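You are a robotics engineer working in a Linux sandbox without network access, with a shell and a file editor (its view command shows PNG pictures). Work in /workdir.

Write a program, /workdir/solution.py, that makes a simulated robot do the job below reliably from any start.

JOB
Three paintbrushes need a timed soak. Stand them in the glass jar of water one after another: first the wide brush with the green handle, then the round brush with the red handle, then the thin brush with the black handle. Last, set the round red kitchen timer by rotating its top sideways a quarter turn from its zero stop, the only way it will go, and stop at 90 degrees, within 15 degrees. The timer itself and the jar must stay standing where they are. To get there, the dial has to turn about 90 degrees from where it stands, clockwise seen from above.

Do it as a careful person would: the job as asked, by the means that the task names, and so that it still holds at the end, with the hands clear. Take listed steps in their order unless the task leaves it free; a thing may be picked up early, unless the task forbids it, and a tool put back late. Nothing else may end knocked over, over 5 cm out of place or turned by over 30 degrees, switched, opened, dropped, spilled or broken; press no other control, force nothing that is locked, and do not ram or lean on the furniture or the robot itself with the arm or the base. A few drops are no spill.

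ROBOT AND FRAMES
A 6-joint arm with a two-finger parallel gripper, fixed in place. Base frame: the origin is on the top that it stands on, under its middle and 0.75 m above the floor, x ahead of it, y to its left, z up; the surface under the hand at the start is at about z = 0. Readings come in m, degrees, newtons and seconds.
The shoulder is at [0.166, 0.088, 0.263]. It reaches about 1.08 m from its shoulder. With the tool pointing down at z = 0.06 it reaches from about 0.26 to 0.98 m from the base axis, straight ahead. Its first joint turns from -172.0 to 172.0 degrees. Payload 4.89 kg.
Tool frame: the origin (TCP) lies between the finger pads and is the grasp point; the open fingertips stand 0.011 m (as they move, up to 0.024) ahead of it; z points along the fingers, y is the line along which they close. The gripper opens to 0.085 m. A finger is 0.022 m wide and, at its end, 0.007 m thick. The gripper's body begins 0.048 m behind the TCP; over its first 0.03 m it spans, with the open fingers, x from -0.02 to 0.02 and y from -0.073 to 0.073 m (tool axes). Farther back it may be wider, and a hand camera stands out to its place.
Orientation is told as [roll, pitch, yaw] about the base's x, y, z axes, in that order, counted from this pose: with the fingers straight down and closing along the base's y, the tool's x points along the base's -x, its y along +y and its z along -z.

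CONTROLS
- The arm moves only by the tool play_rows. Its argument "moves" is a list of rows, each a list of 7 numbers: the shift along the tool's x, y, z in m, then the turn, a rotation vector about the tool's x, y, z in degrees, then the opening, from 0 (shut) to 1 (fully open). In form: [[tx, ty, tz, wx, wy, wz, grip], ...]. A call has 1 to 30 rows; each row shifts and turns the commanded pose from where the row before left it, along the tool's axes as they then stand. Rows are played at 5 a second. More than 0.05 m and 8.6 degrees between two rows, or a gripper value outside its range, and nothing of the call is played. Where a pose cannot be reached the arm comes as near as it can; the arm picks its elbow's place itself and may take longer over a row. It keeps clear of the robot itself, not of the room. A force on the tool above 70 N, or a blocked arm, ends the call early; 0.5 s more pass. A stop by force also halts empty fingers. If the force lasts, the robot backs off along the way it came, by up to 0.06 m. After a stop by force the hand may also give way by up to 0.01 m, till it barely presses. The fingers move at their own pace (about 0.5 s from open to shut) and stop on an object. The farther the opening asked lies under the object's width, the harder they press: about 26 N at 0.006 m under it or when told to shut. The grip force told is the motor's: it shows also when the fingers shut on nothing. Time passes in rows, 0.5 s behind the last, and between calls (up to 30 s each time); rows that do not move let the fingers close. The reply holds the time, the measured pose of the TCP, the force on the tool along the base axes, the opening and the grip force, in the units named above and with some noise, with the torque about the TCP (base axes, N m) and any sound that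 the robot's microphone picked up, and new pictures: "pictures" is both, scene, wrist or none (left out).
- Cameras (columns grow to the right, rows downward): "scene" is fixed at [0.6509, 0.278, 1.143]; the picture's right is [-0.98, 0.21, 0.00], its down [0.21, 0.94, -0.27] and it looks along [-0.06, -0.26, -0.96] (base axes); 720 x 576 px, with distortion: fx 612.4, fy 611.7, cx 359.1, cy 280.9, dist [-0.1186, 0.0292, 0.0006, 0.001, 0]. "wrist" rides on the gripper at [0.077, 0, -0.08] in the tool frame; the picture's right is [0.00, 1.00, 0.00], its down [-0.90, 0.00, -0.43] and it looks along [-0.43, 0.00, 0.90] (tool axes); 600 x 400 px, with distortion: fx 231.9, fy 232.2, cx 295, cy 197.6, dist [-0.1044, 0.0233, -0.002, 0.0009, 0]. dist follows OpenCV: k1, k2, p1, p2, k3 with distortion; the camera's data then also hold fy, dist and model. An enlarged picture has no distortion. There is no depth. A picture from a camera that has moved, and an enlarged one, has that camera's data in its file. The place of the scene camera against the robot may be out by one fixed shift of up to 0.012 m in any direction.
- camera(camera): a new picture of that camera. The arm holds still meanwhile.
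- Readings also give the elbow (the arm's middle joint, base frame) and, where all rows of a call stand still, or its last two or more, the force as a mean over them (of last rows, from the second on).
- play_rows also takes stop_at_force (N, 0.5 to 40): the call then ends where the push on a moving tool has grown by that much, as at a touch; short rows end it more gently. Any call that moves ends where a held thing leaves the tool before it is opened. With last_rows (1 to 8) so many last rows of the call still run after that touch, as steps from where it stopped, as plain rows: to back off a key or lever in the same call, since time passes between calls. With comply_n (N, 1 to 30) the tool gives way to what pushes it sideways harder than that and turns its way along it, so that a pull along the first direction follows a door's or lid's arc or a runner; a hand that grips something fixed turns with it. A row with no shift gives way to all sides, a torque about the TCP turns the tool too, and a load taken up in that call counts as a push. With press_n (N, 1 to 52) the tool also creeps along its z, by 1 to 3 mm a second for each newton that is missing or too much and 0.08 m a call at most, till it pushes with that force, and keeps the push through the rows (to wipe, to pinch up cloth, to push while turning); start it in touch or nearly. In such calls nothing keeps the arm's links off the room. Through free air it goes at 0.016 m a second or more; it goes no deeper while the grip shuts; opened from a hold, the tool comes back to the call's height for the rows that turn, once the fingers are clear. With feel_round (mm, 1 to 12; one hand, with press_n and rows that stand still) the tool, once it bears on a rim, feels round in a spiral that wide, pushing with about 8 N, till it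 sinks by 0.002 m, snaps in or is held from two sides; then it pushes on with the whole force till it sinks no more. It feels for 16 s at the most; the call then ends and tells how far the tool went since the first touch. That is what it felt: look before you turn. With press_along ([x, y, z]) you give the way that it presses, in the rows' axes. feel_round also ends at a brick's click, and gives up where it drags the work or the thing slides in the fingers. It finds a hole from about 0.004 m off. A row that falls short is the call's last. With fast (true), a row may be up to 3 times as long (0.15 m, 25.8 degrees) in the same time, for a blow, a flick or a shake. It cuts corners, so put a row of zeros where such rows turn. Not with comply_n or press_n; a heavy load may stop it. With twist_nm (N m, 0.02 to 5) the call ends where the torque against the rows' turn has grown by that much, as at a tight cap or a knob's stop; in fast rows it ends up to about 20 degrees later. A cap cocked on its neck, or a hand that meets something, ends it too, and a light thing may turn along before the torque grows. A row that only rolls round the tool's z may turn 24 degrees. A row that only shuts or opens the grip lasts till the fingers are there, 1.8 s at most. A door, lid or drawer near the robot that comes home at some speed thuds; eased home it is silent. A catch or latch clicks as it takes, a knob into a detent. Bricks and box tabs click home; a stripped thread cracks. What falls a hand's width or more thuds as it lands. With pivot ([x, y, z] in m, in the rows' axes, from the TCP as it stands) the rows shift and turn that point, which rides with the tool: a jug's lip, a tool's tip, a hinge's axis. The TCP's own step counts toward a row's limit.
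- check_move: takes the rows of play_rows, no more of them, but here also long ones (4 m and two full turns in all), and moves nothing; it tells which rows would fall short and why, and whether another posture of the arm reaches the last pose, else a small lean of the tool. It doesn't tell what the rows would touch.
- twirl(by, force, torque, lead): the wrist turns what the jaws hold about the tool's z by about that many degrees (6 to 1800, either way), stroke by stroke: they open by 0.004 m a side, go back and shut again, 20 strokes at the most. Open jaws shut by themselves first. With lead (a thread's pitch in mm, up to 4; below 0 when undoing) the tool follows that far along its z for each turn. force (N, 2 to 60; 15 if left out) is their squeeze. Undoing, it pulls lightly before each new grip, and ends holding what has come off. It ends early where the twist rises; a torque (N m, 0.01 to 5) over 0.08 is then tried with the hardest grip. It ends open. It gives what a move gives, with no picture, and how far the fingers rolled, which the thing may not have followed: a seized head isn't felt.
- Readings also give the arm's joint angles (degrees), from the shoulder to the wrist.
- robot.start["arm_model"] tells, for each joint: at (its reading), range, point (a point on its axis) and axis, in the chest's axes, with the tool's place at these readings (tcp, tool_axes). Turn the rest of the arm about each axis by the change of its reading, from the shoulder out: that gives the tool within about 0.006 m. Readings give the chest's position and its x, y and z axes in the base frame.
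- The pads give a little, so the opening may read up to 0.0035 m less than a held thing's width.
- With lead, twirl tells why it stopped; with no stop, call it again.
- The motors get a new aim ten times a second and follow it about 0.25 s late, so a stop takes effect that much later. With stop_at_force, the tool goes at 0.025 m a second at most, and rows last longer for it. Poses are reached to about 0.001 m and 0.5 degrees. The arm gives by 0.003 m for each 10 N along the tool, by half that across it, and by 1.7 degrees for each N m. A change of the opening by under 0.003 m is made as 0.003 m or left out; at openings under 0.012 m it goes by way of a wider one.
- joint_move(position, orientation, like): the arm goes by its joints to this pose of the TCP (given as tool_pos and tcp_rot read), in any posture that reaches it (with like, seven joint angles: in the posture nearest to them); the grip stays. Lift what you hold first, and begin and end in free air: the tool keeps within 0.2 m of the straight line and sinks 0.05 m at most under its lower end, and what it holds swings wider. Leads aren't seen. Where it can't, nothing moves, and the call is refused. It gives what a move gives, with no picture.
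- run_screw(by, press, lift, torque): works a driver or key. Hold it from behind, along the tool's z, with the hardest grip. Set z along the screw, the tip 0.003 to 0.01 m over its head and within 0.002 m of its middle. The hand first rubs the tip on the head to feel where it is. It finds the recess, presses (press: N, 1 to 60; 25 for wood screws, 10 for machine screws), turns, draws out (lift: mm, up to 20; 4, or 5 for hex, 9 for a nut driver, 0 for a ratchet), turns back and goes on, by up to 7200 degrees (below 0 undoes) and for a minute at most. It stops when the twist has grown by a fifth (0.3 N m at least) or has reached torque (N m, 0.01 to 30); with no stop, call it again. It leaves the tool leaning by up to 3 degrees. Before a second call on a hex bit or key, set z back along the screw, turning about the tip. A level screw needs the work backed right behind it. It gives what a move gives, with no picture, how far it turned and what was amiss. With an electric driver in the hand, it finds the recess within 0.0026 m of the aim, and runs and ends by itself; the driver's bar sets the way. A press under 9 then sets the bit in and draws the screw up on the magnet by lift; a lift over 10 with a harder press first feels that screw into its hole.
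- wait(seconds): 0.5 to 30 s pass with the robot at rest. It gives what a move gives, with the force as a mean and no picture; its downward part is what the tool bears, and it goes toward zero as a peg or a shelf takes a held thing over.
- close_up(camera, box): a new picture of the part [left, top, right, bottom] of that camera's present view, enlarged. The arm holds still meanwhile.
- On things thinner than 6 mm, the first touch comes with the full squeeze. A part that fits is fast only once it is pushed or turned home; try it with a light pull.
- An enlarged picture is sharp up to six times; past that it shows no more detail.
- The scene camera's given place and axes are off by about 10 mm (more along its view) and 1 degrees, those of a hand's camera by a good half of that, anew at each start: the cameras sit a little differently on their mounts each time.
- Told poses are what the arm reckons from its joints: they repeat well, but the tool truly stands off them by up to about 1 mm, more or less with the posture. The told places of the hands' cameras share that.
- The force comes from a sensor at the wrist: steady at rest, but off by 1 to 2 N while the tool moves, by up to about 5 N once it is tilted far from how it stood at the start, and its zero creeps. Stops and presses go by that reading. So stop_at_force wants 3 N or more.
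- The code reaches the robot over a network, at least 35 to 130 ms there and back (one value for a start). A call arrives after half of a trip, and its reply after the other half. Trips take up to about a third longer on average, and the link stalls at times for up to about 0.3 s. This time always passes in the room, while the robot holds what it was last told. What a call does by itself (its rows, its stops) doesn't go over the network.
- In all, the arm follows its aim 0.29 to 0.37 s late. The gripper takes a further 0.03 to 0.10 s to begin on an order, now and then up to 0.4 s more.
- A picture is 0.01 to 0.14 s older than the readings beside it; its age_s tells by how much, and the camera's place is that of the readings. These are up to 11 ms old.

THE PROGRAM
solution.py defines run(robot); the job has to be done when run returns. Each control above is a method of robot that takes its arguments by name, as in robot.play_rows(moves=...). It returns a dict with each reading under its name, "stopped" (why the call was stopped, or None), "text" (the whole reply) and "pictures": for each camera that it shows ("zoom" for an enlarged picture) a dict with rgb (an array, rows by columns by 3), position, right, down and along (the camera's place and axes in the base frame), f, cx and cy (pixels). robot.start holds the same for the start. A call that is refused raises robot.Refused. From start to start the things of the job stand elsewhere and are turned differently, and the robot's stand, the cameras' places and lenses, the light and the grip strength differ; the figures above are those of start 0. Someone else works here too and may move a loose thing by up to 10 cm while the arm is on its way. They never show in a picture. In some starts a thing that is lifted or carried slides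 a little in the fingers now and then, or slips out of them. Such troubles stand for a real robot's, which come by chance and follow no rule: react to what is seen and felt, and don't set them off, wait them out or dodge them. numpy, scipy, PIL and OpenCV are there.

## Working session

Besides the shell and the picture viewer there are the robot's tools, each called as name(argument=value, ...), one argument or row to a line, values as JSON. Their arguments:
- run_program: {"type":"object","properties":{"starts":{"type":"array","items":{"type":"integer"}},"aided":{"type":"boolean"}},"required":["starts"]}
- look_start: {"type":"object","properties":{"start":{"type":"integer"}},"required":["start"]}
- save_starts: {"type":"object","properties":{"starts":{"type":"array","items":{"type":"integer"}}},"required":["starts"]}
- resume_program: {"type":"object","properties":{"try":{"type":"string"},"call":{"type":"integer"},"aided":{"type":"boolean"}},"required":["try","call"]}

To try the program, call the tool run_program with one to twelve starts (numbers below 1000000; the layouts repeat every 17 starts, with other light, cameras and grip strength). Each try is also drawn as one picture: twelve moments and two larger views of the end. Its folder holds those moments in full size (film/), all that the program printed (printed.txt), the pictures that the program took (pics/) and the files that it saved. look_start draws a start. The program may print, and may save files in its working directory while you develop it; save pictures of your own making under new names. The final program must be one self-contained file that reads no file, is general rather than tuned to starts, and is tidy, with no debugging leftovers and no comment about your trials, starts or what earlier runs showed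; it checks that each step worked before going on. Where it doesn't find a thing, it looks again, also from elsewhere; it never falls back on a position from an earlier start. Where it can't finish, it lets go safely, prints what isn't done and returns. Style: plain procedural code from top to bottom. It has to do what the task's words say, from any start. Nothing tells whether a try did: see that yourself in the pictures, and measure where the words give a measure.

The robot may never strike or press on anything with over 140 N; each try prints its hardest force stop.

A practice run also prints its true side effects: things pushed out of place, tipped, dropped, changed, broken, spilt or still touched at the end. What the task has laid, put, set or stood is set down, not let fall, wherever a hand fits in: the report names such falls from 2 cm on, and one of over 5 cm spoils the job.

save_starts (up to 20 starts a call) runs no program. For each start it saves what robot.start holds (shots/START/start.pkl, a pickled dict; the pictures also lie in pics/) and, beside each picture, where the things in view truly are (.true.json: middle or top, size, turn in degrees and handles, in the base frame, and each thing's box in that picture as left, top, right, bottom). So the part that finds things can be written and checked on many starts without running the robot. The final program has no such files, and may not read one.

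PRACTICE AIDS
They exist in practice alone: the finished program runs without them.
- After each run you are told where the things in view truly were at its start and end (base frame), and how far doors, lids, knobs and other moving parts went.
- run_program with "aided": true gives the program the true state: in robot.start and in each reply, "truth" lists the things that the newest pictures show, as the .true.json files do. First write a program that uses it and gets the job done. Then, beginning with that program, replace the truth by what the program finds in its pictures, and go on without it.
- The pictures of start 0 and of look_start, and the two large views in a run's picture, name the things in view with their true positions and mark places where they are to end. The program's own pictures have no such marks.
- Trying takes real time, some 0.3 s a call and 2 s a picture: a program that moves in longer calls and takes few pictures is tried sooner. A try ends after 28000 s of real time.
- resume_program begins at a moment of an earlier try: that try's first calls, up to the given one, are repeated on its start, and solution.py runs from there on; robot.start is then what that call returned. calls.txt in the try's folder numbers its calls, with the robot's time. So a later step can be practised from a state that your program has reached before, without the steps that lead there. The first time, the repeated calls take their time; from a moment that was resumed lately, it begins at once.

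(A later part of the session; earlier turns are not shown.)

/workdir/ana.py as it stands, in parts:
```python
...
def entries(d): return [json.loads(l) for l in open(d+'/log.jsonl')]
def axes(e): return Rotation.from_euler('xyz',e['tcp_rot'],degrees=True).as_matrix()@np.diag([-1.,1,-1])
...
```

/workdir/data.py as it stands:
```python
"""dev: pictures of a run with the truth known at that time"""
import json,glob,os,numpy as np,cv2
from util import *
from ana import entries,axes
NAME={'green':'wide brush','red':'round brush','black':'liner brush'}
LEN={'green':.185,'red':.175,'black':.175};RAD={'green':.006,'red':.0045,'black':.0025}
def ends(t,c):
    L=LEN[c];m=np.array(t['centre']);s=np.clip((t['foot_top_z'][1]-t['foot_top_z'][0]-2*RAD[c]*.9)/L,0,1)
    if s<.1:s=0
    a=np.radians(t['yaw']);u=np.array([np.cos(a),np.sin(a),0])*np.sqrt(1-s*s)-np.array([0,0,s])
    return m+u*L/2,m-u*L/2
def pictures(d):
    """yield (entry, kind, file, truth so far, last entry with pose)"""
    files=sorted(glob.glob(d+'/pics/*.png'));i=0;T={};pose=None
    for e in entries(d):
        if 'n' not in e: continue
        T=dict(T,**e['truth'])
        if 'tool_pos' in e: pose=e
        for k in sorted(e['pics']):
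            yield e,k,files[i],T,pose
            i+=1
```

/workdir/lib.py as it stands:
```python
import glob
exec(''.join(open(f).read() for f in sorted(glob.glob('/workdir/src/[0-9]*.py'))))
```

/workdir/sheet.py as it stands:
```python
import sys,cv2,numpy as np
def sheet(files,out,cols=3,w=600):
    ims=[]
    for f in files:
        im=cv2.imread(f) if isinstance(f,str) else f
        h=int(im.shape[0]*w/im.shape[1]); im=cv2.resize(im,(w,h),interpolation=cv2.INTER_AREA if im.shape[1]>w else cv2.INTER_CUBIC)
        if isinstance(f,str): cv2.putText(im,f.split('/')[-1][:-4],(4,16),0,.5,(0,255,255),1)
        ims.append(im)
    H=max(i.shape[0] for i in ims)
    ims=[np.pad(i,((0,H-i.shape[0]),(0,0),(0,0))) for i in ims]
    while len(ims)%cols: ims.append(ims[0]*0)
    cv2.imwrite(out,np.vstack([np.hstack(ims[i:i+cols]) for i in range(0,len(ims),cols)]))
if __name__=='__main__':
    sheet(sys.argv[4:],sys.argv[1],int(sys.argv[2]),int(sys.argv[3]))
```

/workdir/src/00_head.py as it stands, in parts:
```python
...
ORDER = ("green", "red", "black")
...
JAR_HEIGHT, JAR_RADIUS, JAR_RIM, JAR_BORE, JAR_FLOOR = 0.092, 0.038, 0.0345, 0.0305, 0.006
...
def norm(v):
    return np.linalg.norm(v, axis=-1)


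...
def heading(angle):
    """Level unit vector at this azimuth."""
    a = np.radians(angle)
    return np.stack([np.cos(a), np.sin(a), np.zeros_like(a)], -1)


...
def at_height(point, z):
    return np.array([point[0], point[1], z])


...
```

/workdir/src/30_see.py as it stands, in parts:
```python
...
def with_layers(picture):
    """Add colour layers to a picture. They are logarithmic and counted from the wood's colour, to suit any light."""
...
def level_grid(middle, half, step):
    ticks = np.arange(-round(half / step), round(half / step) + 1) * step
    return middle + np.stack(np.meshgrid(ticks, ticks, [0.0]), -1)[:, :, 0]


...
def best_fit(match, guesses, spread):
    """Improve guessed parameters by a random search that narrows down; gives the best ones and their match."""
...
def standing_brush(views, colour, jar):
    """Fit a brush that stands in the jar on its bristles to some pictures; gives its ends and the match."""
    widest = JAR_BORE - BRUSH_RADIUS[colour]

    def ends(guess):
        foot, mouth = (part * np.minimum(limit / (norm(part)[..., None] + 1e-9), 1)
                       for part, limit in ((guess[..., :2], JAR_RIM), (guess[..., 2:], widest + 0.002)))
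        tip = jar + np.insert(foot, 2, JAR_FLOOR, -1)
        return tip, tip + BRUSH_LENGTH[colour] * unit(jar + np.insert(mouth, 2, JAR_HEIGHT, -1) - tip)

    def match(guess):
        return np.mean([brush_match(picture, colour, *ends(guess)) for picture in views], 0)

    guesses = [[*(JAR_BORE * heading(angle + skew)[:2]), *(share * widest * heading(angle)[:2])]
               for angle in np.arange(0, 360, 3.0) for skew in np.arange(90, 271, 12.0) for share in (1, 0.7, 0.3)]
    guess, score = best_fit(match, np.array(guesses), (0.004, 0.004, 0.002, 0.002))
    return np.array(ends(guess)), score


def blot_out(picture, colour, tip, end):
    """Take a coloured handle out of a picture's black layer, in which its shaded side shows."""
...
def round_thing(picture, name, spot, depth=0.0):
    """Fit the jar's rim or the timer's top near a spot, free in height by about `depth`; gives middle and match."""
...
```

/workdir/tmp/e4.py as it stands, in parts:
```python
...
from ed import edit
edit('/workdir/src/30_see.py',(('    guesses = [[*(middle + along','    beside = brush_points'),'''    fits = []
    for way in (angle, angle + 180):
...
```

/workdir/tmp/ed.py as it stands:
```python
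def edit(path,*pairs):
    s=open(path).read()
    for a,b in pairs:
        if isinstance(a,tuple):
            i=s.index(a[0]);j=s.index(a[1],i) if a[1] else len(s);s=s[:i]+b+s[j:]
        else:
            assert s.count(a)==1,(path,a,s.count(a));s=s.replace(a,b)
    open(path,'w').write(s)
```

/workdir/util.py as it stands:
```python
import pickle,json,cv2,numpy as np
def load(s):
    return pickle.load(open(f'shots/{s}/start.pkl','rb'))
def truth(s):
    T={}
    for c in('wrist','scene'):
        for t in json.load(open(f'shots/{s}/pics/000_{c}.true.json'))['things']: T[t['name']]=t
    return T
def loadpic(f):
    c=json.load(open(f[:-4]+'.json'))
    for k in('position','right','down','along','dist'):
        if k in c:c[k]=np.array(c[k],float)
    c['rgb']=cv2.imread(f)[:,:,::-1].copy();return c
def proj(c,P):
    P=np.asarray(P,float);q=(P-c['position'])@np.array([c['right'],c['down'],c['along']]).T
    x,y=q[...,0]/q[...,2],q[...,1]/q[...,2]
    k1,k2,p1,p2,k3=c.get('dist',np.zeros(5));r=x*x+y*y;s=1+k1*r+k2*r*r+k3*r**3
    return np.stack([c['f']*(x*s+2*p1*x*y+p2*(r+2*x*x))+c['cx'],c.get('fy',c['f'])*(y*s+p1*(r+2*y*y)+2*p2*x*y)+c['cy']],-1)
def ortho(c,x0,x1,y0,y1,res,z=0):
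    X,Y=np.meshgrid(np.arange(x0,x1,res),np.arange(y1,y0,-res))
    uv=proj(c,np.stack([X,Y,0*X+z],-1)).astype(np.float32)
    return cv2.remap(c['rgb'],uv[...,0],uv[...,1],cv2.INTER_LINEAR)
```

run_program(
  starts=[102,103,106,108,109,110,112,113,114,115,15],
  aided=true,
)

```text
start 102: the program ran to its end; ended at 347 s after 188 calls; force stops 0; side effects: none; picture: runs/019_start102/film.png
truly, at the start (base frame, m): wide brush middle [0.644, 0.054, 0.006], turned -138.0 degrees; rinse jar middle [0.487, 0.074, 0.046], turned -53.0 degrees; round brush middle [0.982, 0.06, 0.004], turned 161.0 degrees; liner brush middle [0.562, -0.095, 0.002], turned -138.0 degrees; dial middle [0.29, -0.001, 0.048], turned to 0.0 degrees (shut 0.0, open 355.0); gesso pump middle [0.735, -0.359, 0.173], slid to -0.0 (shut 0.0, open 0.013); practice canvas board middle [0.605, -0.235, 0.002], turned -176.0 degrees
truly, at the end (base frame, m): wide brush middle [0.498, 0.088, 0.082], turned -130.0 degrees; rinse jar middle [0.487, 0.074, 0.046], turned -53.0 degrees; round brush middle [0.506, 0.08, 0.079], turned -122.0 degrees; liner brush middle [0.489, 0.098, 0.08], turned -143.0 degrees; dial middle [0.29, -0.001, 0.048], turned to 87.7 degrees (shut 0.0, open 355.0); kitchen timer middle [0.29, -0.001, 0.017], turned -160.0 degrees; wheel head middle [0.42, -0.235, 0.039], turned to -0.0 degrees (shut 0.0, open 360.0); practice canvas board middle [0.605, -0.235, 0.002], turned -176.0 degrees
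truly, parts that move: dial turns from 0 (shut) to 355 (open) degrees: 0 at the start, 0 to 90.4 on the way, 87.7 at the end; gesso pump slides from 0 (shut) to 13 (open) mm: -0 at the start, -0 to -0 on the way, -0 at the end; wheel head turns from 0 (shut) to 360 (open) degrees: -0 at the start, -0 to -0 on the way, -0 at the end
Done: three brushes soak and the timer is set.

start 103: the program ran to its end; ended at 477 s after 262 calls; force stops 0; side effects: none; picture: runs/019_start103/film.png
truly, at the start (base frame, m): wide brush middle [0.501, -0.506, 0.006], turned 41.0 degrees; rinse jar middle [0.402, -0.265, 0.046], turned -175.0 degrees; round brush middle [0.729, -0.625, 0.004], turned 123.0 degrees; liner brush middle [0.502, -0.666, 0.002], turned 136.0 degrees; dial middle [0.239, -0.372, 0.048], turned to 0.0 degrees (shut 0.0, open 355.0); wheel head middle [0.131, -0.463, 0.039], turned to -0.0 degrees (shut 0.0, open 360.0); kitchen timer middle [0.239, -0.372, 0.017], turned 125.0 degrees; black-tipped pen cap middle [0.065, -0.568, 0.005], turned -51.0 degrees; half-done ring painting middle [0.018, -0.286, 0.002], turned 129.0 degrees; black-tipped pen middle [0.102, -0.61, 0.005], turned -50.0 degrees; sponge middle [-0.028, -0.552, 0.016]; practice canvas board middle [0.262, -0.594, 0.002], turned 139.0 degrees; gesso pump middle [0.266, -0.773, 0.173], slid to -0.0 (shut 0.0, open 0.013); white paint pot lid middle [0.032, -0.704, 0.029], turned 135.0 degrees; yellow paint pot lid middle [-0.035, -0.665, 0.029], turned 135.0 degrees; stirring stick middle [0.121, -0.699, 0.003], turned -42.0 degrees
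truly, at the end (base frame, m): wide brush middle [0.399, -0.284, 0.082], turned 90.0 degrees; rinse jar middle [0.402, -0.265, 0.046], turned -175.0 degrees; round brush middle [0.411, -0.282, 0.078], turned 83.0 degrees; liner brush middle [0.39, -0.289, 0.086], turned 106.0 degrees; dial middle [0.24, -0.372, 0.048], turned to 90.2 degrees (shut 0.0, open 355.0); kitchen timer middle [0.24, -0.372, 0.017], turned 124.0 degrees; wheel head middle [0.131, -0.463, 0.039], turned to -0.0 degrees (shut 0.0, open 360.0); banding wheel middle [0.131, -0.463, 0.015], turned 135.0 degrees
truly, parts that move: dial turns from 0 (shut) to 355 (open) degrees: 0 at the start, 0 to 92.2 on the way, 90.2 at the end; wheel head turns from 0 (shut) to 360 (open) degrees: -0 at the start, -0 to -0 on the way, -0 at the end; gesso pump slides from 0 (shut) to 13 (open) mm: -0 at the start, -0 to -0 on the way, -0 at the end; dryer drawer slides from 0 (shut) to 205 (open) mm: -0 at the start, -0 to -0 on the way, -0 at the end; mixer cup slides from 0 (shut) to 4 (open) mm: -0 at the start, -0 to -0 on the way, -0 at the end; mixer power button slides from 0 (shut) to 2 (open) mm: -0 at the start, -0 to -0 on the way, -0 at the end
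Done: three brushes soak and the timer is set.

start 106: the program ran to its end; ended at 448 s after 257 calls; force stops 0; side effects: none; picture: runs/019_start106/film.png
truly, at the start (base frame, m): wide brush middle [0.324, -0.277, 0.006], turned -65.0 degrees; rinse jar middle [0.276, -0.389, 0.046], turned 65.0 degrees; round brush middle [0.109, -0.298, 0.004], turned -15.0 degrees; liner brush middle [0.519, -0.45, 0.002], turned 149.0 degrees; dial middle [0.644, -0.597, 0.048], turned to 0.0 degrees (shut 0.0, open 355.0)
truly, at the end (base frame, m): wide brush middle [0.261, -0.4, 0.082], turned 44.0 degrees; rinse jar middle [0.276, -0.389, 0.046], turned 65.0 degrees; round brush middle [0.27, -0.407, 0.078], turned 37.0 degrees; liner brush middle [0.256, -0.391, 0.077], turned 45.0 degrees; dial middle [0.645, -0.6, 0.048], turned to 87.1 degrees (shut 0.0, open 355.0); practice canvas board middle [0.446, -0.184, 0.002], turned -41.0 degrees; wheel head middle [0.576, -0.314, 0.039], turned to -0.0 degrees (shut 0.0, open 360.0); gesso pump middle [0.441, -0.004, 0.173], slid to -0.0 (shut 0.0, open 0.013); gesso cup middle [0.276, -0.035, 0.021], turned -45.0 degrees
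truly, parts that move: dial turns from 0 (shut) to 355 (open) degrees: 0 at the start, 0 to 88.9 on the way, 87.1 at the end; pen drawer slides from 0 (shut) to 300 (open) mm: 0 at the start, 0 to 0 on the way, 0 at the end; wheel head turns from 0 (shut) to 360 (open) degrees: -0 at the start, -0 to -0 on the way, -0 at the end; gesso pump slides from 0 (shut) to 13 (open) mm: -0 at the start, -0 to -0 on the way, -0 at the end
Done: three brushes soak and the timer is set.

start 108: the program ran to its end; ended at 374 s after 202 calls; force stops 0; side effects: none; picture: runs/019_start108/film.png
truly, at the start (base frame, m): wide brush middle [0.776, -0.074, 0.006], turned 7.0 degrees; rinse jar middle [0.735, 0.074, 0.046], turned -173.0 degrees; round brush middle [0.948, 0.081, 0.004], turned 157.0 degrees; liner brush middle [0.563, 0.059, 0.002], turned 54.0 degrees; dial middle [0.292, -0.034, 0.048], turned to 0.0 degrees (shut 0.0, open 355.0)
truly, at the end (base frame, m): wide brush middle [0.729, 0.057, 0.082], turned 77.0 degrees; rinse jar middle [0.735, 0.074, 0.046], turned -173.0 degrees; round brush middle [0.741, 0.055, 0.079], turned 69.0 degrees; liner brush middle [0.721, 0.059, 0.077], turned 79.0 degrees; dial middle [0.293, -0.033, 0.048], turned to 89.4 degrees (shut 0.0, open 355.0); gesso cup middle [0.83, -0.22, 0.021], turned -180.0 degrees; practice canvas board middle [0.605, -0.235, 0.002], turned -176.0 degrees; gesso pump middle [0.735, -0.359, 0.173], slid to -0.0 (shut 0.0, open 0.013)
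truly, parts that move: dial turns from 0 (shut) to 355 (open) degrees: 0 at the start, 0 to 91.5 on the way, 89.4 at the end; gesso pump slides from 0 (shut) to 13 (open) mm: -0 at the start, -0 to -0 on the way, -0 at the end; wheel head turns from 0 (shut) to 360 (open) degrees: -0 at the start, -0 to -0 on the way, -0 at the end; dryer drawer slides from 0 (shut) to 205 (open) mm: -0 at the start, -0 to -0 on the way, -0 at the end; mixer cup slides from 0 (shut) to 4 (open) mm: -0 at the start, -0 to -0 on the way, -0 at the end
Done: three brushes soak and the timer is set.

start 109: the program ran to its end; ended at 413 s after 224 calls; force stops 0; side effects: none; picture: runs/019_start109/film.png
truly, at the start (base frame, m): wide brush middle [0.908, 0.01, 0.006], turned 138.0 degrees; rinse jar middle [0.392, -0.069, 0.046], turned 150.0 degrees; round brush middle [0.717, -0.142, 0.004], turned -6.0 degrees; liner brush middle [0.669, -0.051, 0.002], turned -2.0 degrees; dial middle [0.501, 0.029, 0.048], turned to 0.0 degrees (shut 0.0, open 355.0); kitchen timer middle [0.501, 0.029, 0.017], turned 130.0 degrees
truly, at the end (base frame, m): wide brush middle [0.387, -0.087, 0.082], turned 67.0 degrees; rinse jar middle [0.392, -0.069, 0.046], turned 150.0 degrees; round brush middle [0.376, -0.081, 0.078], turned 75.0 degrees; liner brush middle [0.397, -0.09, 0.078], turned 61.0 degrees; dial middle [0.501, 0.029, 0.048], turned to 90.0 degrees (shut 0.0, open 355.0); wheel head middle [0.32, -0.235, 0.039], turned to -0.0 degrees (shut 0.0, open 360.0); kitchen timer middle [0.501, 0.029, 0.017], turned 130.0 degrees; practice canvas board middle [0.505, -0.235, 0.002], turned -176.0 degrees; gesso pump middle [0.635, -0.359, 0.173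], slid to -0.0 (shut 0.0, open 0.013); black-tipped pen cap middle [0.348, -0.356, 0.005], turned -6.0 degrees; black-tipped pen middle [0.403, -0.36, 0.005], turned -5.0 degrees; half-done ring painting middle [0.115, -0.19, 0.002], turned 174.0 degrees; sponge middle [0.27, -0.41, 0.016]; gesso bottle middle [0.635, -0.37, 0.07], turned 180.0 degrees; stirring stick middle [0.48, -0.409, 0.003], turned 3.0 degrees
truly, parts that move: dial turns from 0 (shut) to 355 (open) degrees: 0 at the start, 0 to 91.7 on the way, 90 at the end; wheel head turns from 0 (shut) to 360 (open) degrees: -0 at the start, -0 to -0 on the way, -0 at the end; gesso pump slides from 0 (shut) to 13 (open) mm: -0 at the start, -0 to -0 on the way, -0 at the end; dryer drawer slides from 0 (shut) to 205 (open) mm: -0 at the start, -0 to -0 on the way, -0 at the end
Done: three brushes soak and the timer is set.

start 110: the program ran to its end; ended at 399 s after 209 calls; force stops 0; side effects: none; picture: runs/019_start110/film.png
truly, at the start (base frame, m): wide brush middle [0.513, -0.027, 0.006], turned 57.0 degrees; rinse jar middle [0.381, 0.0, 0.046], turned -76.0 degrees; round brush middle [0.94, -0.011, 0.004], turned -145.0 degrees; liner brush middle [0.653, 0.06, 0.002], turned -124.0 degrees; dial middle [0.268, 0.092, 0.048], turned to 0.0 degrees (shut 0.0, open 355.0); wheel head middle [0.42, -0.235, 0.039], turned to -0.0 degrees (shut 0.0, open 360.0); sponge middle [0.37, -0.41, 0.016]; black-tipped pen cap middle [0.448, -0.356, 0.005], turned -6.0 degrees; yellow paint pot lid middle [0.445, -0.495, 0.029], turned -180.0 degrees; brown paint flip lid middle [0.372, -0.606, 0.099], turned to -0.0 degrees (shut 0.0, open 150.0); black paint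 flip lid middle [0.423, -0.603, 0.099], turned to -0.0 degrees (shut 0.0, open 150.0); black-tipped pen middle [0.503, -0.359, 0.005], turned -5.0 degrees; brown paint bottle cap middle [0.372, -0.606, 0.087], turned 170.0 degrees; black paint bottle cap middle [0.423, -0.603, 0.087], turned -156.0 degrees; white paint pot lid middle [0.52, -0.475, 0.029], turned -180.0 degrees; white paint flip lid middle [0.462, -0.606, 0.099], turned to -0.0 degrees (shut 0.0, open 150.0)
truly, at the end (base frame, m): wide brush middle [0.378, -0.019, 0.082], turned 71.0 degrees; rinse jar middle [0.381, 0.0, 0.046], turned -76.0 degrees; round brush middle [0.365, -0.013, 0.079], turned 83.0 degrees; liner brush middle [0.384, -0.027, 0.087], turned 60.0 degrees; dial middle [0.268, 0.092, 0.048], turned to 90.4 degrees (shut 0.0, open 355.0); kitchen timer middle [0.268, 0.092, 0.017], turned 97.0 degrees; wheel head middle [0.42, -0.235, 0.039], turned to -0.0 degrees (shut 0.0, open 360.0); half-done ring painting middle [0.215, -0.19, 0.002], turned 174.0 degrees; practice canvas board middle [0.605, -0.235, 0.002], turned -176.0 degrees
truly, parts that move: dial turns from 0 (shut) to 355 (open) degrees: 0 at the start, 0 to 92.6 on the way, 90.4 at the end; wheel head turns from 0 (shut) to 360 (open) degrees: -0 at the start, -0 to -0 on the way, -0 at the end; brown paint flip lid turns from 0 (shut) to 150 (open) degrees: -0 at the start, -0 to -0 on the way, -0 at the end; black paint flip lid turns from 0 (shut) to 150 (open) degrees: -0 at the start, -0 to -0 on the way, -0 at the end; white paint flip lid turns from 0 (shut) to 150 (open) degrees: -0 at the start, -0 to -0 on the way, -0 at the end; gesso pump slides from 0 (shut) to 13 (open) mm: -0 at the start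, -0 to -0 on the way, -0 at the end; dryer drawer slides from 0 (shut) to 205 (open) mm: -0 at the start, -0 to -0 on the way, -0 at the end
Done: three brushes soak and the timer is set.

start 112: the program ran to its end; ended at 515 s after 280 calls; force stops 0; side effects: none; picture: runs/019_start112/film.png
truly, at the start (base frame, m): wide brush middle [0.749, -0.603, 0.006], turned 163.0 degrees; rinse jar middle [0.366, -0.246, 0.046], turned 102.0 degrees; round brush middle [0.59, -0.445, 0.004], turned 46.0 degrees; liner brush middle [0.5, -0.346, 0.002], turned 165.0 degrees; dial middle [0.256, -0.311, 0.048], turned to 0.0 degrees (shut 0.0, open 355.0); gesso pump middle [0.266, -0.703, 0.173], slid to -0.0 (shut 0.0, open 0.013); wheel head middle [0.131, -0.392, 0.039], turned to -0.0 degrees (shut 0.0, open 360.0); black-tipped pen middle [0.102, -0.539, 0.005], turned -50.0 degrees; black-tipped pen cap middle [0.065, -0.498, 0.005], turned -51.0 degrees; practice canvas board middle [0.262, -0.523, 0.002], turned 139.0 degrees; white paint pot lid middle [0.032, -0.633, 0.029], turned 135.0 degrees; sponge middle [-0.028, -0.481, 0.016]; stirring stick middle [0.121, -0.628, 0.003], turned -42.0 degrees; kitchen timer middle [0.256, -0.311, 0.017], turned 117.0 degrees; gesso bottle middle [0.258, -0.711, 0.07], turned 135.0 degrees; yellow paint pot lid middle [-0.035, -0.594, 0.029], turned 135.0 degrees
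truly, at the end (base frame, m): wide brush middle [0.371, -0.263, 0.082], turned 104.0 degrees; rinse jar middle [0.366, -0.246, 0.046], turned 102.0 degrees; round brush middle [0.358, -0.267, 0.081], turned 119.0 degrees; liner brush middle [0.381, -0.26, 0.077], turned 99.0 degrees; dial middle [0.256, -0.311, 0.048], turned to 90.0 degrees (shut 0.0, open 355.0); kitchen timer middle [0.256, -0.311, 0.017], turned 117.0 degrees; wheel head middle [0.131, -0.392, 0.039], turned to -0.0 degrees (shut 0.0, open 360.0); practice canvas board middle [0.262, -0.523, 0.002], turned 139.0 degrees; half-done ring painting middle [0.018, -0.216, 0.002], turned 129.0 degrees
truly, parts that move: dial turns from 0 (shut) to 355 (open) degrees: 0 at the start, 0 to 92 on the way, 90 at the end; gesso pump slides from 0 (shut) to 13 (open) mm: -0 at the start, -0 to -0 on the way, -0 at the end; wheel head turns from 0 (shut) to 360 (open) degrees: -0 at the start, -0 to -0 on the way, -0 at the end; dryer drawer slides from 0 (shut) to 205 (open) mm: -0 at the start, -0 to -0 on the way, -0 at the end; mixer cup slides from 0 (shut) to 4 (open) mm: -0 at the start, -0 to -0 on the way, -0 at the end
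Done: three brushes soak and the timer is set.

start 113: the program ran to its end; ended at 347 s after 188 calls; force stops 0; side effects: none; picture: runs/019_start113/film.png
truly, at the start (base frame, m): wide brush middle [0.789, -0.053, 0.006], turned 2.0 degrees; rinse jar middle [0.511, -0.081, 0.046], turned -96.0 degrees; round brush middle [0.905, -0.095, 0.004], turned -3.0 degrees; liner brush middle [0.872, 0.077, 0.002], turned 176.0 degrees; dial middle [0.272, 0.072, 0.048], turned to 0.0 degrees (shut 0.0, open 355.0)
truly, at the end (base frame, m): wide brush middle [0.5, -0.097, 0.082], turned 63.0 degrees; rinse jar middle [0.511, -0.081, 0.046], turned -96.0 degrees; round brush middle [0.512, -0.101, 0.078], turned 54.0 degrees; liner brush middle [0.49, -0.091, 0.079], turned 73.0 degrees; dial middle [0.273, 0.072, 0.048], turned to 89.8 degrees (shut 0.0, open 355.0); wheel head middle [0.42, -0.235, 0.039], turned to -0.0 degrees (shut 0.0, open 360.0); practice canvas board middle [0.605, -0.235, 0.002], turned -176.0 degrees; gesso pump middle [0.735, -0.359, 0.173], slid to -0.0 (shut 0.0, open 0.013); kitchen timer middle [0.273, 0.072, 0.017], turned -117.0 degrees; black-tipped pen middle [0.503, -0.36, 0.005], turned -5.0 degrees; black-tipped pen cap middle [0.448, -0.356, 0.005], turned -6.0 degrees; half-done ring painting middle [0.215, -0.19, 0.002], turned 174.0 degrees; gesso bottle middle [0.735, -0.37, 0.07], turned 180.0 degrees; stirring stick middle [0.58, -0.409, 0.003], turned 3.0 degrees; gesso cup middle [0.83, -0.22, 0.021], turned 180.0 degrees; sponge middle [0.37, -0.41, 0.016]
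truly, parts that move: dial turns from 0 (shut) to 355 (open) degrees: 0 at the start, 0 to 91.5 on the way, 89.8 at the end; wheel head turns from 0 (shut) to 360 (open) degrees: -0 at the start, -0 to -0 on the way, -0 at the end; gesso pump slides from 0 (shut) to 13 (open) mm: -0 at the start, -0 to -0 on the way, -0 at the end; tool drawer slides from 0 (shut) to 300 (open) mm: 0 at the start, 0 to 0 on the way, 0 at the end; pen drawer slides from 0 (shut) to 300 (open) mm: 0 at the start, 0 to 0 on the way, 0 at the end; mixer power button slides from 0 (shut) to 2 (open) mm: -0 at the start, -0 to -0 on the way, -0 at the end; dryer drawer slides from 0 (shut) to 205 (open) mm: -0 at the start, -0 to -0 on the way, -0 at the end
Done: three brushes soak and the timer is set.

start 114: the program ran to its end; ended at 310 s after 171 calls; force stops 0; side effects: none; picture: runs/019_start114/film.png
truly, at the start (base frame, m): wide brush middle [0.576, -0.466, 0.006], turned -97.0 degrees; rinse jar middle [0.254, -0.271, 0.046], turned -12.0 degrees; round brush middle [0.673, -0.628, 0.004], turned -98.0 degrees; liner brush middle [0.448, -0.613, 0.002], turned 155.0 degrees; dial middle [0.426, -0.329, 0.048], turned to 0.0 degrees (shut 0.0, open 355.0)
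truly, at the end (base frame, m): wide brush middle [0.266, -0.257, 0.082], turned -130.0 degrees; rinse jar middle [0.254, -0.271, 0.046], turned -12.0 degrees; round brush middle [0.273, -0.265, 0.079], turned -123.0 degrees; liner brush middle [0.256, -0.249, 0.078], turned -139.0 degrees; dial middle [0.426, -0.33, 0.048], turned to 88.4 degrees (shut 0.0, open 355.0); kitchen timer middle [0.426, -0.33, 0.017], turned -121.0 degrees; wheel head middle [0.131, -0.463, 0.039], turned to -0.0 degrees (shut 0.0, open 360.0); half-done ring painting middle [0.018, -0.286, 0.002], turned 129.0 degrees; practice canvas board middle [0.262, -0.594, 0.002], turned 139.0 degrees; black-tipped pen cap middle [0.065, -0.568, 0.005], turned -51.0 degrees
truly, parts that move: dial turns from 0 (shut) to 355 (open) degrees: 0 at the start, 0 to 90.7 on the way, 88.4 at the end; wheel head turns from 0 (shut) to 360 (open) degrees: -0 at the start, -0 to -0 on the way, -0 at the end; tool drawer slides from 0 (shut) to 300 (open) mm: 0 at the start, 0 to 0 on the way, 0 at the end; gesso pump slides from 0 (shut) to 13 (open) mm: -0 at the start, -0 to -0 on the way, -0 at the end; mixer cup slides from 0 (shut) to 4 (open) mm: -0 at the start, -0 to -0 on the way, -0 at the end; mixer power button slides from 0 (shut) to 2 (open) mm: -0 at the start, -0 to -0 on the way, -0 at the end; dryer drawer slides from 0 (shut) to 205 (open) mm: -0 at the start, -0 to -0 on the way, -0 at the end
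Done: three brushes soak and the timer is set.

start 115: the program ran to its end; ended at 397 s after 204 calls; force stops 0; side effects: none; picture: runs/019_start115/film.png
truly, at the start (base frame, m): wide brush middle [0.51, -0.575, 0.006], turned -139.0 degrees; rinse jar middle [0.308, -0.346, 0.046], turned 68.0 degrees; round brush middle [0.635, -0.635, 0.004], turned -101.0 degrees; liner brush middle [0.441, -0.413, 0.002], turned 89.0 degrees; dial middle [0.206, -0.254, 0.048], turned to 0.0 degrees (shut 0.0, open 355.0)
truly, at the end (base frame, m): wide brush middle [0.322, -0.334, 0.082], turned -135.0 degrees; rinse jar middle [0.308, -0.346, 0.046], turned 68.0 degrees; round brush middle [0.313, -0.327, 0.078], turned -142.0 degrees; liner brush middle [0.332, -0.335, 0.087], turned -126.0 degrees; dial middle [0.206, -0.254, 0.048], turned to 88.2 degrees (shut 0.0, open 355.0); kitchen timer middle [0.206, -0.254, 0.017], turned -30.0 degrees; wheel head middle [0.131, -0.463, 0.039], turned to -0.0 degrees (shut 0.0, open 360.0); practice canvas board middle [0.262, -0.594, 0.002], turned 139.0 degrees; half-done ring painting middle [0.018, -0.286, 0.002], turned 129.0 degrees; black-tipped pen cap middle [0.065, -0.568, 0.005], turned -51.0 degrees; black-tipped pen middle [0.102, -0.61, 0.005], turned -50.0 degrees; gesso pump middle [0.266, -0.773, 0.173], slid to -0.0 (shut 0.0, open 0.013)
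truly, parts that move: dial turns from 0 (shut) to 355 (open) degrees: 0 at the start, 0 to 92.5 on the way, 88.2 at the end; wheel head turns from 0 (shut) to 360 (open) degrees: -0 at the start, -0 to -0 on the way, -0 at the end; gesso pump slides from 0 (shut) to 13 (open) mm: -0 at the start, -0 to -0 on the way, -0 at the end
Done: three brushes soak and the timer is set.

start 15: the program ran to its end; ended at 350 s after 201 calls; force stops 0; side effects: none; picture: runs/019_start15/film.png
truly, at the start (base frame, m): wide brush middle [0.304, -0.296, 0.006], turned 42.0 degrees; rinse jar middle [0.343, -0.445, 0.046], turned 158.0 degrees; round brush middle [0.139, -0.303, 0.004], turned 76.0 degrees; liner brush middle [0.223, -0.128, 0.002], turned -68.0 degrees; dial middle [0.556, -0.732, 0.048], turned to 0.0 degrees (shut 0.0, open 355.0); gesso pump middle [0.441, -0.004, 0.173], slid to -0.0 (shut 0.0, open 0.013); gesso bottle middle [0.449, 0.004, 0.07], turned -45.0 degrees; blue paint pot lid middle [0.573, 0.036, 0.029], turned -45.0 degrees; orange paint pot lid middle [0.636, -0.007, 0.029], turned -45.0 degrees; green paint flip lid middle [0.707, 0.075, 0.099], turned to -0.0 degrees (shut 0.0, open 150.0); orange paint flip lid middle [0.673, 0.113, 0.099], turned to -0.0 degrees (shut 0.0, open 150.0); stirring stick middle [0.586, -0.079, 0.003], turned 138.0 degrees; white paint pot lid middle [0.675, -0.074, 0.029], turned -45.0 degrees; purple paint flip lid middle [0.737, 0.049, 0.099], turned to -0.0 degrees (shut 0.0, open 150.0); green paint bottle cap middle [0.707, 0.075, 0.087], turned -70.0 degrees; blue paint flip lid middle [0.635, 0.147, 0.099], turned to -0.0 degrees (shut 0.0, open 150.0)
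truly, at the end (base frame, m): wide brush middle [0.338, -0.462, 0.082], turned 66.0 degrees; rinse jar middle [0.343, -0.445, 0.046], turned 158.0 degrees; round brush middle [0.328, -0.456, 0.078], turned 73.0 degrees; liner brush middle [0.347, -0.466, 0.078], turned 60.0 degrees; dial middle [0.557, -0.733, 0.048], turned to 89.8 degrees (shut 0.0, open 355.0); wheel head middle [0.576, -0.314, 0.039], turned to -0.0 degrees (shut 0.0, open 360.0); practice canvas board middle [0.446, -0.184, 0.002], turned -41.0 degrees; kitchen timer middle [0.557, -0.733, 0.017], turned -132.0 degrees
truly, parts that move: dial turns from 0 (shut) to 355 (open) degrees: 0 at the start, 0 to 91.5 on the way, 89.8 at the end; gesso pump slides from 0 (shut) to 13 (open) mm: -0 at the start, -0 to -0 on the way, -0 at the end; green paint flip lid turns from 0 (shut) to 150 (open) degrees: -0 at the start, -0 to -0 on the way, -0 at the end; orange paint flip lid turns from 0 (shut) to 150 (open) degrees: -0 at the start, -0 to -0 on the way, -0 at the end; purple paint flip lid turns from 0 (shut) to 150 (open) degrees: -0 at the start, -0 to -0 on the way, -0 at the end; blue paint flip lid turns from 0 (shut) to 150 (open) degrees: -0 at the start, -0 to -0 on the way, -0 at the end; wheel head turns from 0 (shut) to 360 (open) degrees: -0 at the start, -0 to -0 on the way, -0 at the end; dryer drawer slides from 0 (shut) to 205 (open) mm: -0 at the start, -0 to -0 on the way, -0 at the end
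Done: three brushes soak and the timer is set.
```

```bash
cd /workdir && cp -r src tmp/src_ctx4a && python3 ana.py "-+side|search \(.\w+., .scene., True|ranked_en|btw [5-9]\d|fit_in_hand \((7[5-9]|[89]\d|10\d), .*, [0-4]\)|standing_brush \('(green|red)', [3-9]\d, \[\d, \d\]|pick_up \('\w+', \d?\d\.\d|read_timer|twist_dial 9|lay_down" runs/019_* | cut -c1-2500
```

```text
019_start102 rej 1 dn jar,10;dn jar,9;dn jar,9;cal [9,-1,0],[-14,12,0],1;hov G,138,30,1,0,2;hov R,60,0,1,0,2;hov R,128,30,1,0,1;held 73,[0,-1,0],2;hov B,128,30,1,0,1;st B,31,[1,5];side 6,2.0;side 5,1.9;side 158,1.5;side 165,1.8;dial_angle 89,93,89.5;st B,25,[2,7]
019_start103 rej 2 cal [0,-1,2],[1,8,0],1;hov G,138,30,1,0,1;held 85,[-5,1,-3],6;held 94,[1,0,0],5;hov R,80,0,1,0,3;hov R,128,30,1,0,2;[117 [follow,travel] heard: thud | stopped in row 7: the held thing left the tool; the commanded pose is now th];<117 follow SLIP round [35,1,45]>[-49,46,272] z0.004 g0.0>;search R,scene,F,None;locate R,T;hov R,128,30,1,0,2;hov B,80,20,1,0,1;hov B,128,30,1,0,1;[181 [pick_up,soak] stopped in row 6: the held thing left the tool; the commanded pose is now the measured one];<181 pick_up SLIP liner [34,0,48]>[5,-2,112] z0.003 g0.0>;search B,scene,F,None;search B,scene,F,None;search B,wrist,T,3;locate B,T;hov B,128,30,1,0,1;st B,31,[3,5];side 5,0.2;side 9,0.5;side 4,0.6;side 166,0.5;side 158,0.5;dial_angle 91,93,91.3;st B,35,[3,3]
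019_start106 rej 1 search jar,scene,F,None;search jar,scene,F,None;search jar,scene,F,None;search jar,wrist,T,2;locate jar,T;cal [-2,6,8],[-2,1,0],0;hov G,80,0,-1,0,1;hov G,138,30,1,0,1;hov R,80,-20,-1,0,2;<131 [pick_up,soak] MOVED round [57,14,0] dist 0.07>;btw -1 2.0;search R,scene,F,None;locate R,T;hov R,60,0,1,0,2;hov R,128,30,1,0,1;hov B,128,30,1,0,2;st G,39,[6,11];st B,40,[2,3];side 31,0.7;side 134,0.5;side 157,0.5;dial_angle 89,93,88.2;st B,42,[5,5]
019_start108 rej 0 cal [-1,0,1],[22,2,0],0;hov G,138,30,1,0,2;<55 [pick_up,soak] MOVED wide  [26,70,0] dist 0.13>;btw 6 -3.5;locate G,T;hov G,138,35,1,0,1;hov R,80,0,1,0,2;hov R,128,30,1,0,2;held 74,[1,-1,0],2;hov B,128,30,1,0,3;held 61,[1,0,-1],2;st B,31,[3,3];side 3,0.1;side 7,0.4;side 151,0.8;side 153,0.8;dial_angle 90,93,90.5;st B,29,[3,4]
019_start109 rej 0 cal [-5,-1,4],[-16,7,0],1;hov G,80,0,1,0,4;hov G,138,30,1,0,2;<81 follow SLIP wide  [38,1,45]>[38,1,49] z0.26 g0.0088>;hov R,128,25,1,0,4;<104 [pick_up,soak] MOVED round [4,54,0] dist 0.10>;btw -3 -4.0;locate R,T;hov R,30,0,1,0,2;btw 39 0.0;hov R,128,30,1,0,3;hov B,128,20,1,0,4;held 85,[-1,-2,0],5;held 74,[2,-1,-5],3;st B,33,[6,6];side 4,1.5;side 4,2.5;side 5,2.2;side 142,0.4;side 144,0.7;dial_angle 91,93,91.1;st B,41,[4,3]
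019_start110 rej 0 cal [3,1,5],[22,-9,0],0;hov G,138,30,1,0,2;[59 [pick_up,soak] stopped in row 6: the held thing left the tool; the commanded pose is now the measured one];<59 pick_up SLIP wide  [38,-1,46]>[5,-1,111] z0.006 g0.0>;locate G,T;hov G,138,30,1,0,2;hov R,80,0,1,0,2;hov R,128,30,1,0,2;held 73,[1,-1,0],2;hov B,128,30,1,0,2;st B,17,[19,14];st B,13,[21,19];st B,21,[47,92];side 160,1.2;side 151,1.1;dial_angle 92,93,91.7;st B,21,[48,85]
019_start112 rej 0 cal [-3,-5,6],[22,-7,0],0;hov G,80,0,1,0,4;[66 [follow,travel] heard: thud | stopped in row 11: the held thing left the tool; the commanded pose is now t];<66 follow SLIP wide  [-9,0,19]>[-9,11,94] z0.006 g0.0>;search G,scene,F,None;locate G,T;hov G,80,0,1,0,4;hov G,138,30,1,0,2;hov R,128,30,1,0,2;<123 [pick_up,soak] MOVED round [50,-45,0] dist 0.10>;btw -2 -5.5;locate R,T;hov R,128,35,1,0,1;held 70,[0,-2,0],1;hov B,128,30,1,0,2;[172 [pick_up,soak] stopped in row 6: the held thing left the tool; the commanded pose is now the measured one];<172 pick_up SLIP liner [34,2,47]>[5,2,114] z0.002 g0.0>;search B,scene,F,None;locate B,T;hov B,128,30,1,0,2;[197 [pick_up,soak] stopped in row 6: the held thing left the tool; the commanded pose is now the measured one];<197 pick_up SLIP liner [35,1,47]>[8,1,115] z0.002 g0.0>;search B,scene,F,None;locate B,T;hov B,128,30,1,0,3;held 66,[2,-1,-3],3;st B,43,[3,4];side 6,0.4;side 4,1.4;side 7,1.3;side 132,1.0;side 146,1.9;dial_angle 91,92,91.3;st B,47,[2,1]
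019_start113 rej 0 cal [1,-3,10],[20,3,0],1;hov G,138,30,1,0,1;hov R,128,30,1,0,2;hov B,80,20,1,0,2;hov B,128,30,1,0,2;held 72,[0,2,0],2;held 69,[1,-1,-2],3;st B,34,[3,3];side 119,0.5;side 118,0.7;dial_angle 90,93,90.9;st B,34,[2,2]
019_start114 rej 0 dn jar,9;dn jar,8;dn jar,9;cal [-8,2,9],[0,20,0],0;hov G,138,30,1,0,1;hov R,128,30,1,0,2;st G,29,[6,6];hov B,128,30,1,0,1;held 68,[1,2,0],1;st B,39,[2,2];side 3,0.5;side 3,0.6;side 156,1.3;side 166,1.3;dial_angle 89,93,89.5;st B,40,[2,4]
019_start115 rej 0 cal [-3,-1,9],[-7,-12,0],1;hov G,138,30,1,0,2;hov R,128,30,1,0,1;hov B,128,30,1,0,1;[118 [pick_up,soak] stopped in row 5: the held thing left the tool; the commanded pose is now the measured one];<118 pick_up SLIP liner [34,0,47]>[13,0,107] z0.002 g0.0>;search B,scene,F,None;locate B,T;hov B,128,30,1,0,2;st B,18,[15,10];st B,23,[20,9];side 4,0.6;side 3,0.4;side 3,1.7;side 88,1.7;side 155,1.3;dial_angle 90,93,91.1;st G,32,[4,14];st B,17,[32,91];st B,18,[21,17];st B,23,[42,93]
019_start15 rej 0 cal [2,-1,-2],[9,4,0],1;hov G,138,30,1,0,2;hov R,128,30,1,0,1;hov B,80,-30,-1,0,4;hov B,128,30,1,0,1;st B,39,[1,2];side 7,1.1;side 151,1.2;side 155,1.4;dial_angle 90,93,90.8;st B,40,[2,4]
```

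```bash
cd /workdir && cat > tmp/t_end.py <<'E'
import sys,glob;sys.path.insert(0,'/workdir')
from ana import *
for d in sys.argv[1:]:
    E=[e for e in entries(d) if 'n' in e];T={};rel=[]
    for i,e in enumerate(E):
        T.update(e['truth'])
        if e['stack'][:4]==['play','set_gap','let_go','stand_in_jar']:
            b=E[i-2];p=np.array(b['tool_pos']);n=min((n for n in T if 'brush' in n and abs(((np.array(b['truth'].get(n,T[n])['centre'])-p)@axes(b))[1])<.005),key=lambda n:np.linalg.norm(np.array(T[n]['centre'])-p))
            rel.append(f"{n[:1]} {b['truth'][n]['foot_top_z'][0]*1000:.0f}{'*' if b['stopped'] else ''}")
    print(d[5:],'released at',rel,'end',[(n[:1],[round(v*1000) for v in T[n]['foot_top_z']],T[n]['tilt']) for n in('wide brush','round brush','liner brush')])
print(T['rinse jar'])
E
python3 tmp/t_end.py runs/019_* runs/018_* runs/017_start[259] | tr -d "'"
python3 - <<'E'
import data
fs=[]
for d in('runs/019_start110','runs/019_start115'):
    P=[f for e,k,f,T,pose in data.pictures(d) if 'look_into_jar' in e['stack']];fs+=P[-3:]
import os;os.system('python3 sheet.py tmp/s.png 3 560 '+' '.join(fs))
E
```

```text
019_start102 released at [w 6, r 7, l 4*] end [(w, [1, 163], 58), (r, [2, 156], 58), (l, [3, 157], 77)]
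019_start103 released at [w 3*, r 6, l 4*] end [(w, [1, 163], 57), (r, [1, 155], 66), (l, [3, 169], 72)]
019_start106 released at [w 5, r 6, l 4*] end [(w, [2, 162], 56), (r, [1, 155], 109), (l, [3, 152], 58)]
019_start108 released at [w 5, r 5, l 4] end [(w, [1, 164], 120), (r, [1, 156], 63), (l, [3, 151], 56)]
019_start109 released at [w 5, r 5, l 4*] end [(w, [1, 163], 60), (r, [2, 155], 100), (l, [2, 154], 65)]
019_start110 released at [w 7, r 3*, l 4] end [(w, [1, 163], 57), (r, [2, 156], 59), (l, [3, 170], 72)]
019_start112 released at [w 7, r 4, l 4*] end [(w, [0, 163], 68), (r, [1, 160], 71), (l, [3, 152], 57)]
019_start113 released at [w 6, r 5, l 4*] end [(w, [2, 163], 56), (r, [2, 155], 81), (l, [3, 156], 60)]
019_start114 released at [w 6, r 8, l 5] end [(w, [1, 163], 57), (r, [2, 157], 61), (l, [3, 154], 60)]
019_start115 released at [w 3, r 5, l 4*] end [(w, [2, 162], 56), (r, [2, 155], 82), (l, [3, 170], 74)]
019_start15 released at [w 6, r 6, l 4] end [(w, [1, 163], 57), (r, [1, 156], 68), (l, [3, 154], 59)]
018_start14 released at [w 4, r 4, l 4] end [(w, [2, 162], 89), (r, [1, 156], 65), (l, [2, 155], 63)]
018_start16 released at [w 3*, r 4, l 4*] end [(w, [1, 164], 60), (r, [1, 155], 61), (l, [3, 156], 63)]
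017_start2 released at [w 6, r 4, l 4*] end [(w, [1, 162], 57), (r, [2, 155], 58), (l, [3, 153], 58)]
017_start5 released at [w 6, r 6, l 5] end [(w, [2, 162], 56), (r, [2, 157], 61), (l, [3, 152], 58)]
017_start9 released at [w 7, r 7, l 4] end [(w, [1, 162], 57), (r, [1, 155], 76), (l, [2, 155], 70)]
{name: rinse jar, centre: [0.405, -0.47, 0.046], size: [0.076, 0.076, 0.092], yaw: -134.0, tilt: 0, foot_top_z: [0.0, 0.092]}
```

View /workdir/tmp/s.png

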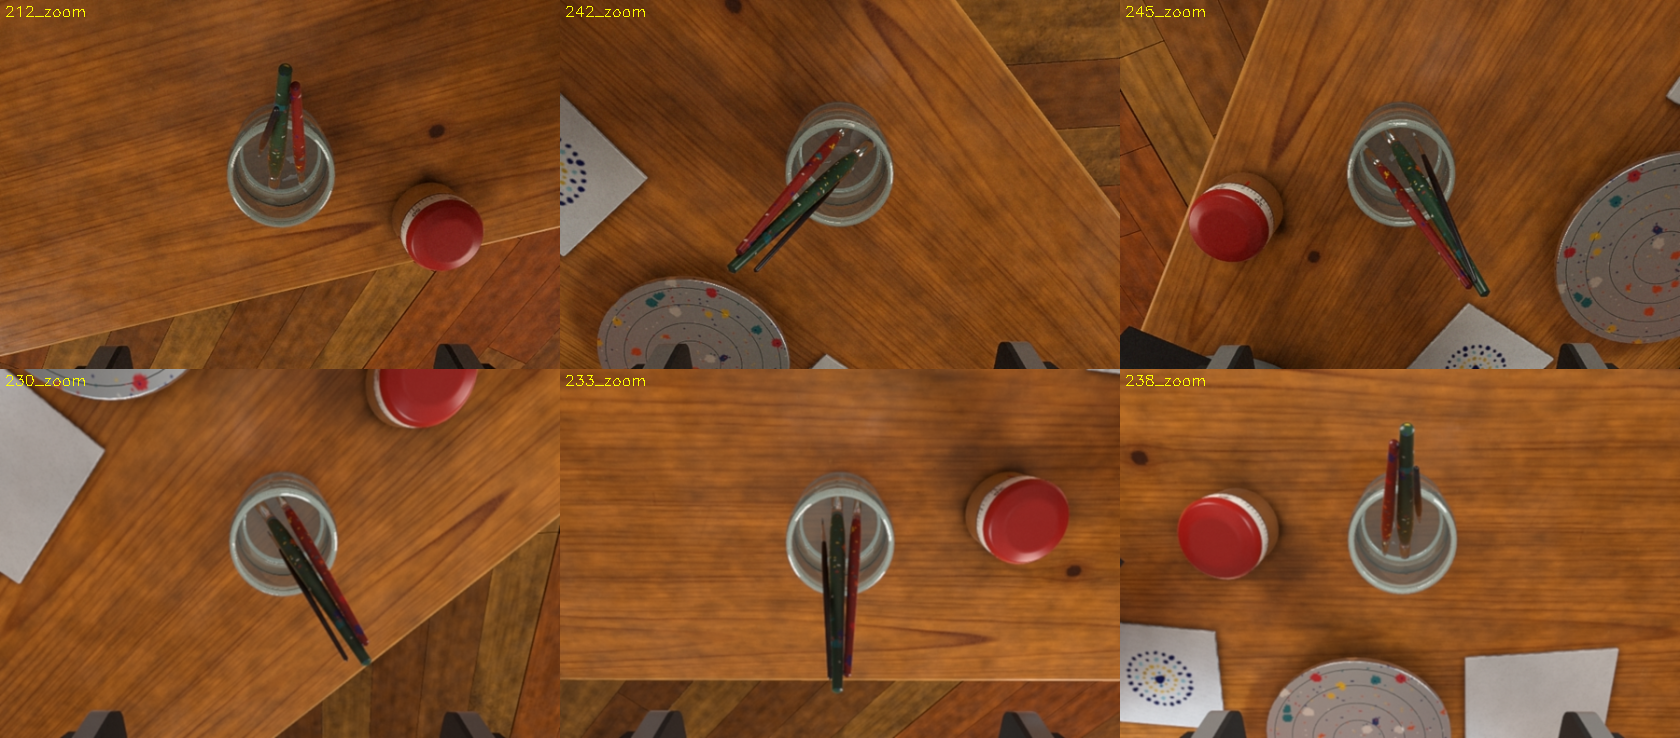

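```bash
cd /workdir && cat > tmp/e7.py <<'E'
import sys;sys.path.insert(0,'/workdir/tmp')
from ed import edit
edit('/workdir/src/30_see.py',(('    guesses = [[*(JAR_BORE * heading','    guess, score = best_fit(match, np.array(guesses), (0.004'),'''    feet = level_grid(np.zeros(3), JAR_BORE, 0.006).reshape(-1, 3)
    mouths = np.concatenate([share * widest * heading(np.arange(0, 360, 4.0)) for share in (1, 0.85, 0.7, 0.4)])
    guesses = [[*foot[:2], *mouth[:2]] for foot in feet[norm(feet) < JAR_RIM] for mouth in mouths[mouths @ foot < 0.0001]]
'''))
E
python3 tmp/e7.py; cat > tmp/t_stand5.py <<'E'
import sys,os,time;sys.path.insert(0,'/workdir/tmp');os.environ['OMP_NUM_THREADS']='1'
import glob;sys.path.insert(0,'/workdir')
import lib
from lib import *
import data,util
from ana import entries,axes as AX
from multiprocessing import Pool
def one(d):
    m=[e['msg'] for e in entries(d) if e.get('msg','').startswith('calibrate')][0];off=np.array(eval(m[10:])[0])/1000
    P=[x for x in data.pictures(d) if 'look_into_jar' in x[0]['stack']];out=[]
    for a,b in zip(P,P[1:]):
        if b[0]['n']-a[0]['n']>7 or a[3]['round brush']['centre'][2]<.05: continue
        V=[]
        for e,k,f,T,pose in(a,b):
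            c=util.loadpic(f);c['position']=c['position']+AX(pose)@off;c=with_layers(c)
            j=at_height(round_thing(c,'jar',at_height(T['rinse jar']['centre'],.091))[0],0);V.append(dict(c,position=c['position']-j))
        for col in ORDER:
            t=time.time();e,s=standing_brush(V,col,np.zeros(3));t=time.time()-t;tr=T[data.NAME[col]]
            out.append((col,tr['centre'][2]>.05,int(s*100),int(norm(e.mean(0)+j-tr['centre'])*1000),t))
            for p in V*(col!='black'): blot_out(p,col,*e)
    return out
if __name__=='__main__':
    R=sum(Pool(2).map(one,sorted(glob.glob('runs/01[79]_*'))),[])
    for col in ORDER:
        print(col,'true',' '.join(f'{s}({e})' if e>6 else str(s) for c,t,s,e,_ in sorted(R,key=lambda r:r[2]) if c==col and t),'false',sorted(s for c,t,s,e,_ in R if c==col and not t))
    print(np.mean([r[4] for r in R]))
E
time python3 tmp/t_stand5.py
```

```text
green true 29 30 31 31 32 32 33 33 34 35 35 35 37 38 39 39 39 40 40 40 41 43 44 44 44 45 46 46 46 46 47 47 47 48 49 50 50 50 51 52 53 53 53 53 55 57 58 58 false []
red true 32 38 39 39 40 40 41 41 41 41 41 42 42 42 42 43 43 43 44 44 44 45 45 45 45 45 46 46 46 46 47 47 47 47 47 47 47 48 48 48 48 49 49 49 49 49 51 53 false []
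black true 15(10) 16 19 19 22 23(10) 25 26(22) 27 27 28 29 31 33 33 33 34 34 35 35 39 39 39 39 39 39 40 40 41 43 44 46 50 false [9, 10, 13, 14, 15, 15, 15, 16, 17, 17, 17, 18, 19, 20, 20]
3.655501532885763
real	5m3.925s
user	7m36.499s
sys	1m5.110s
```

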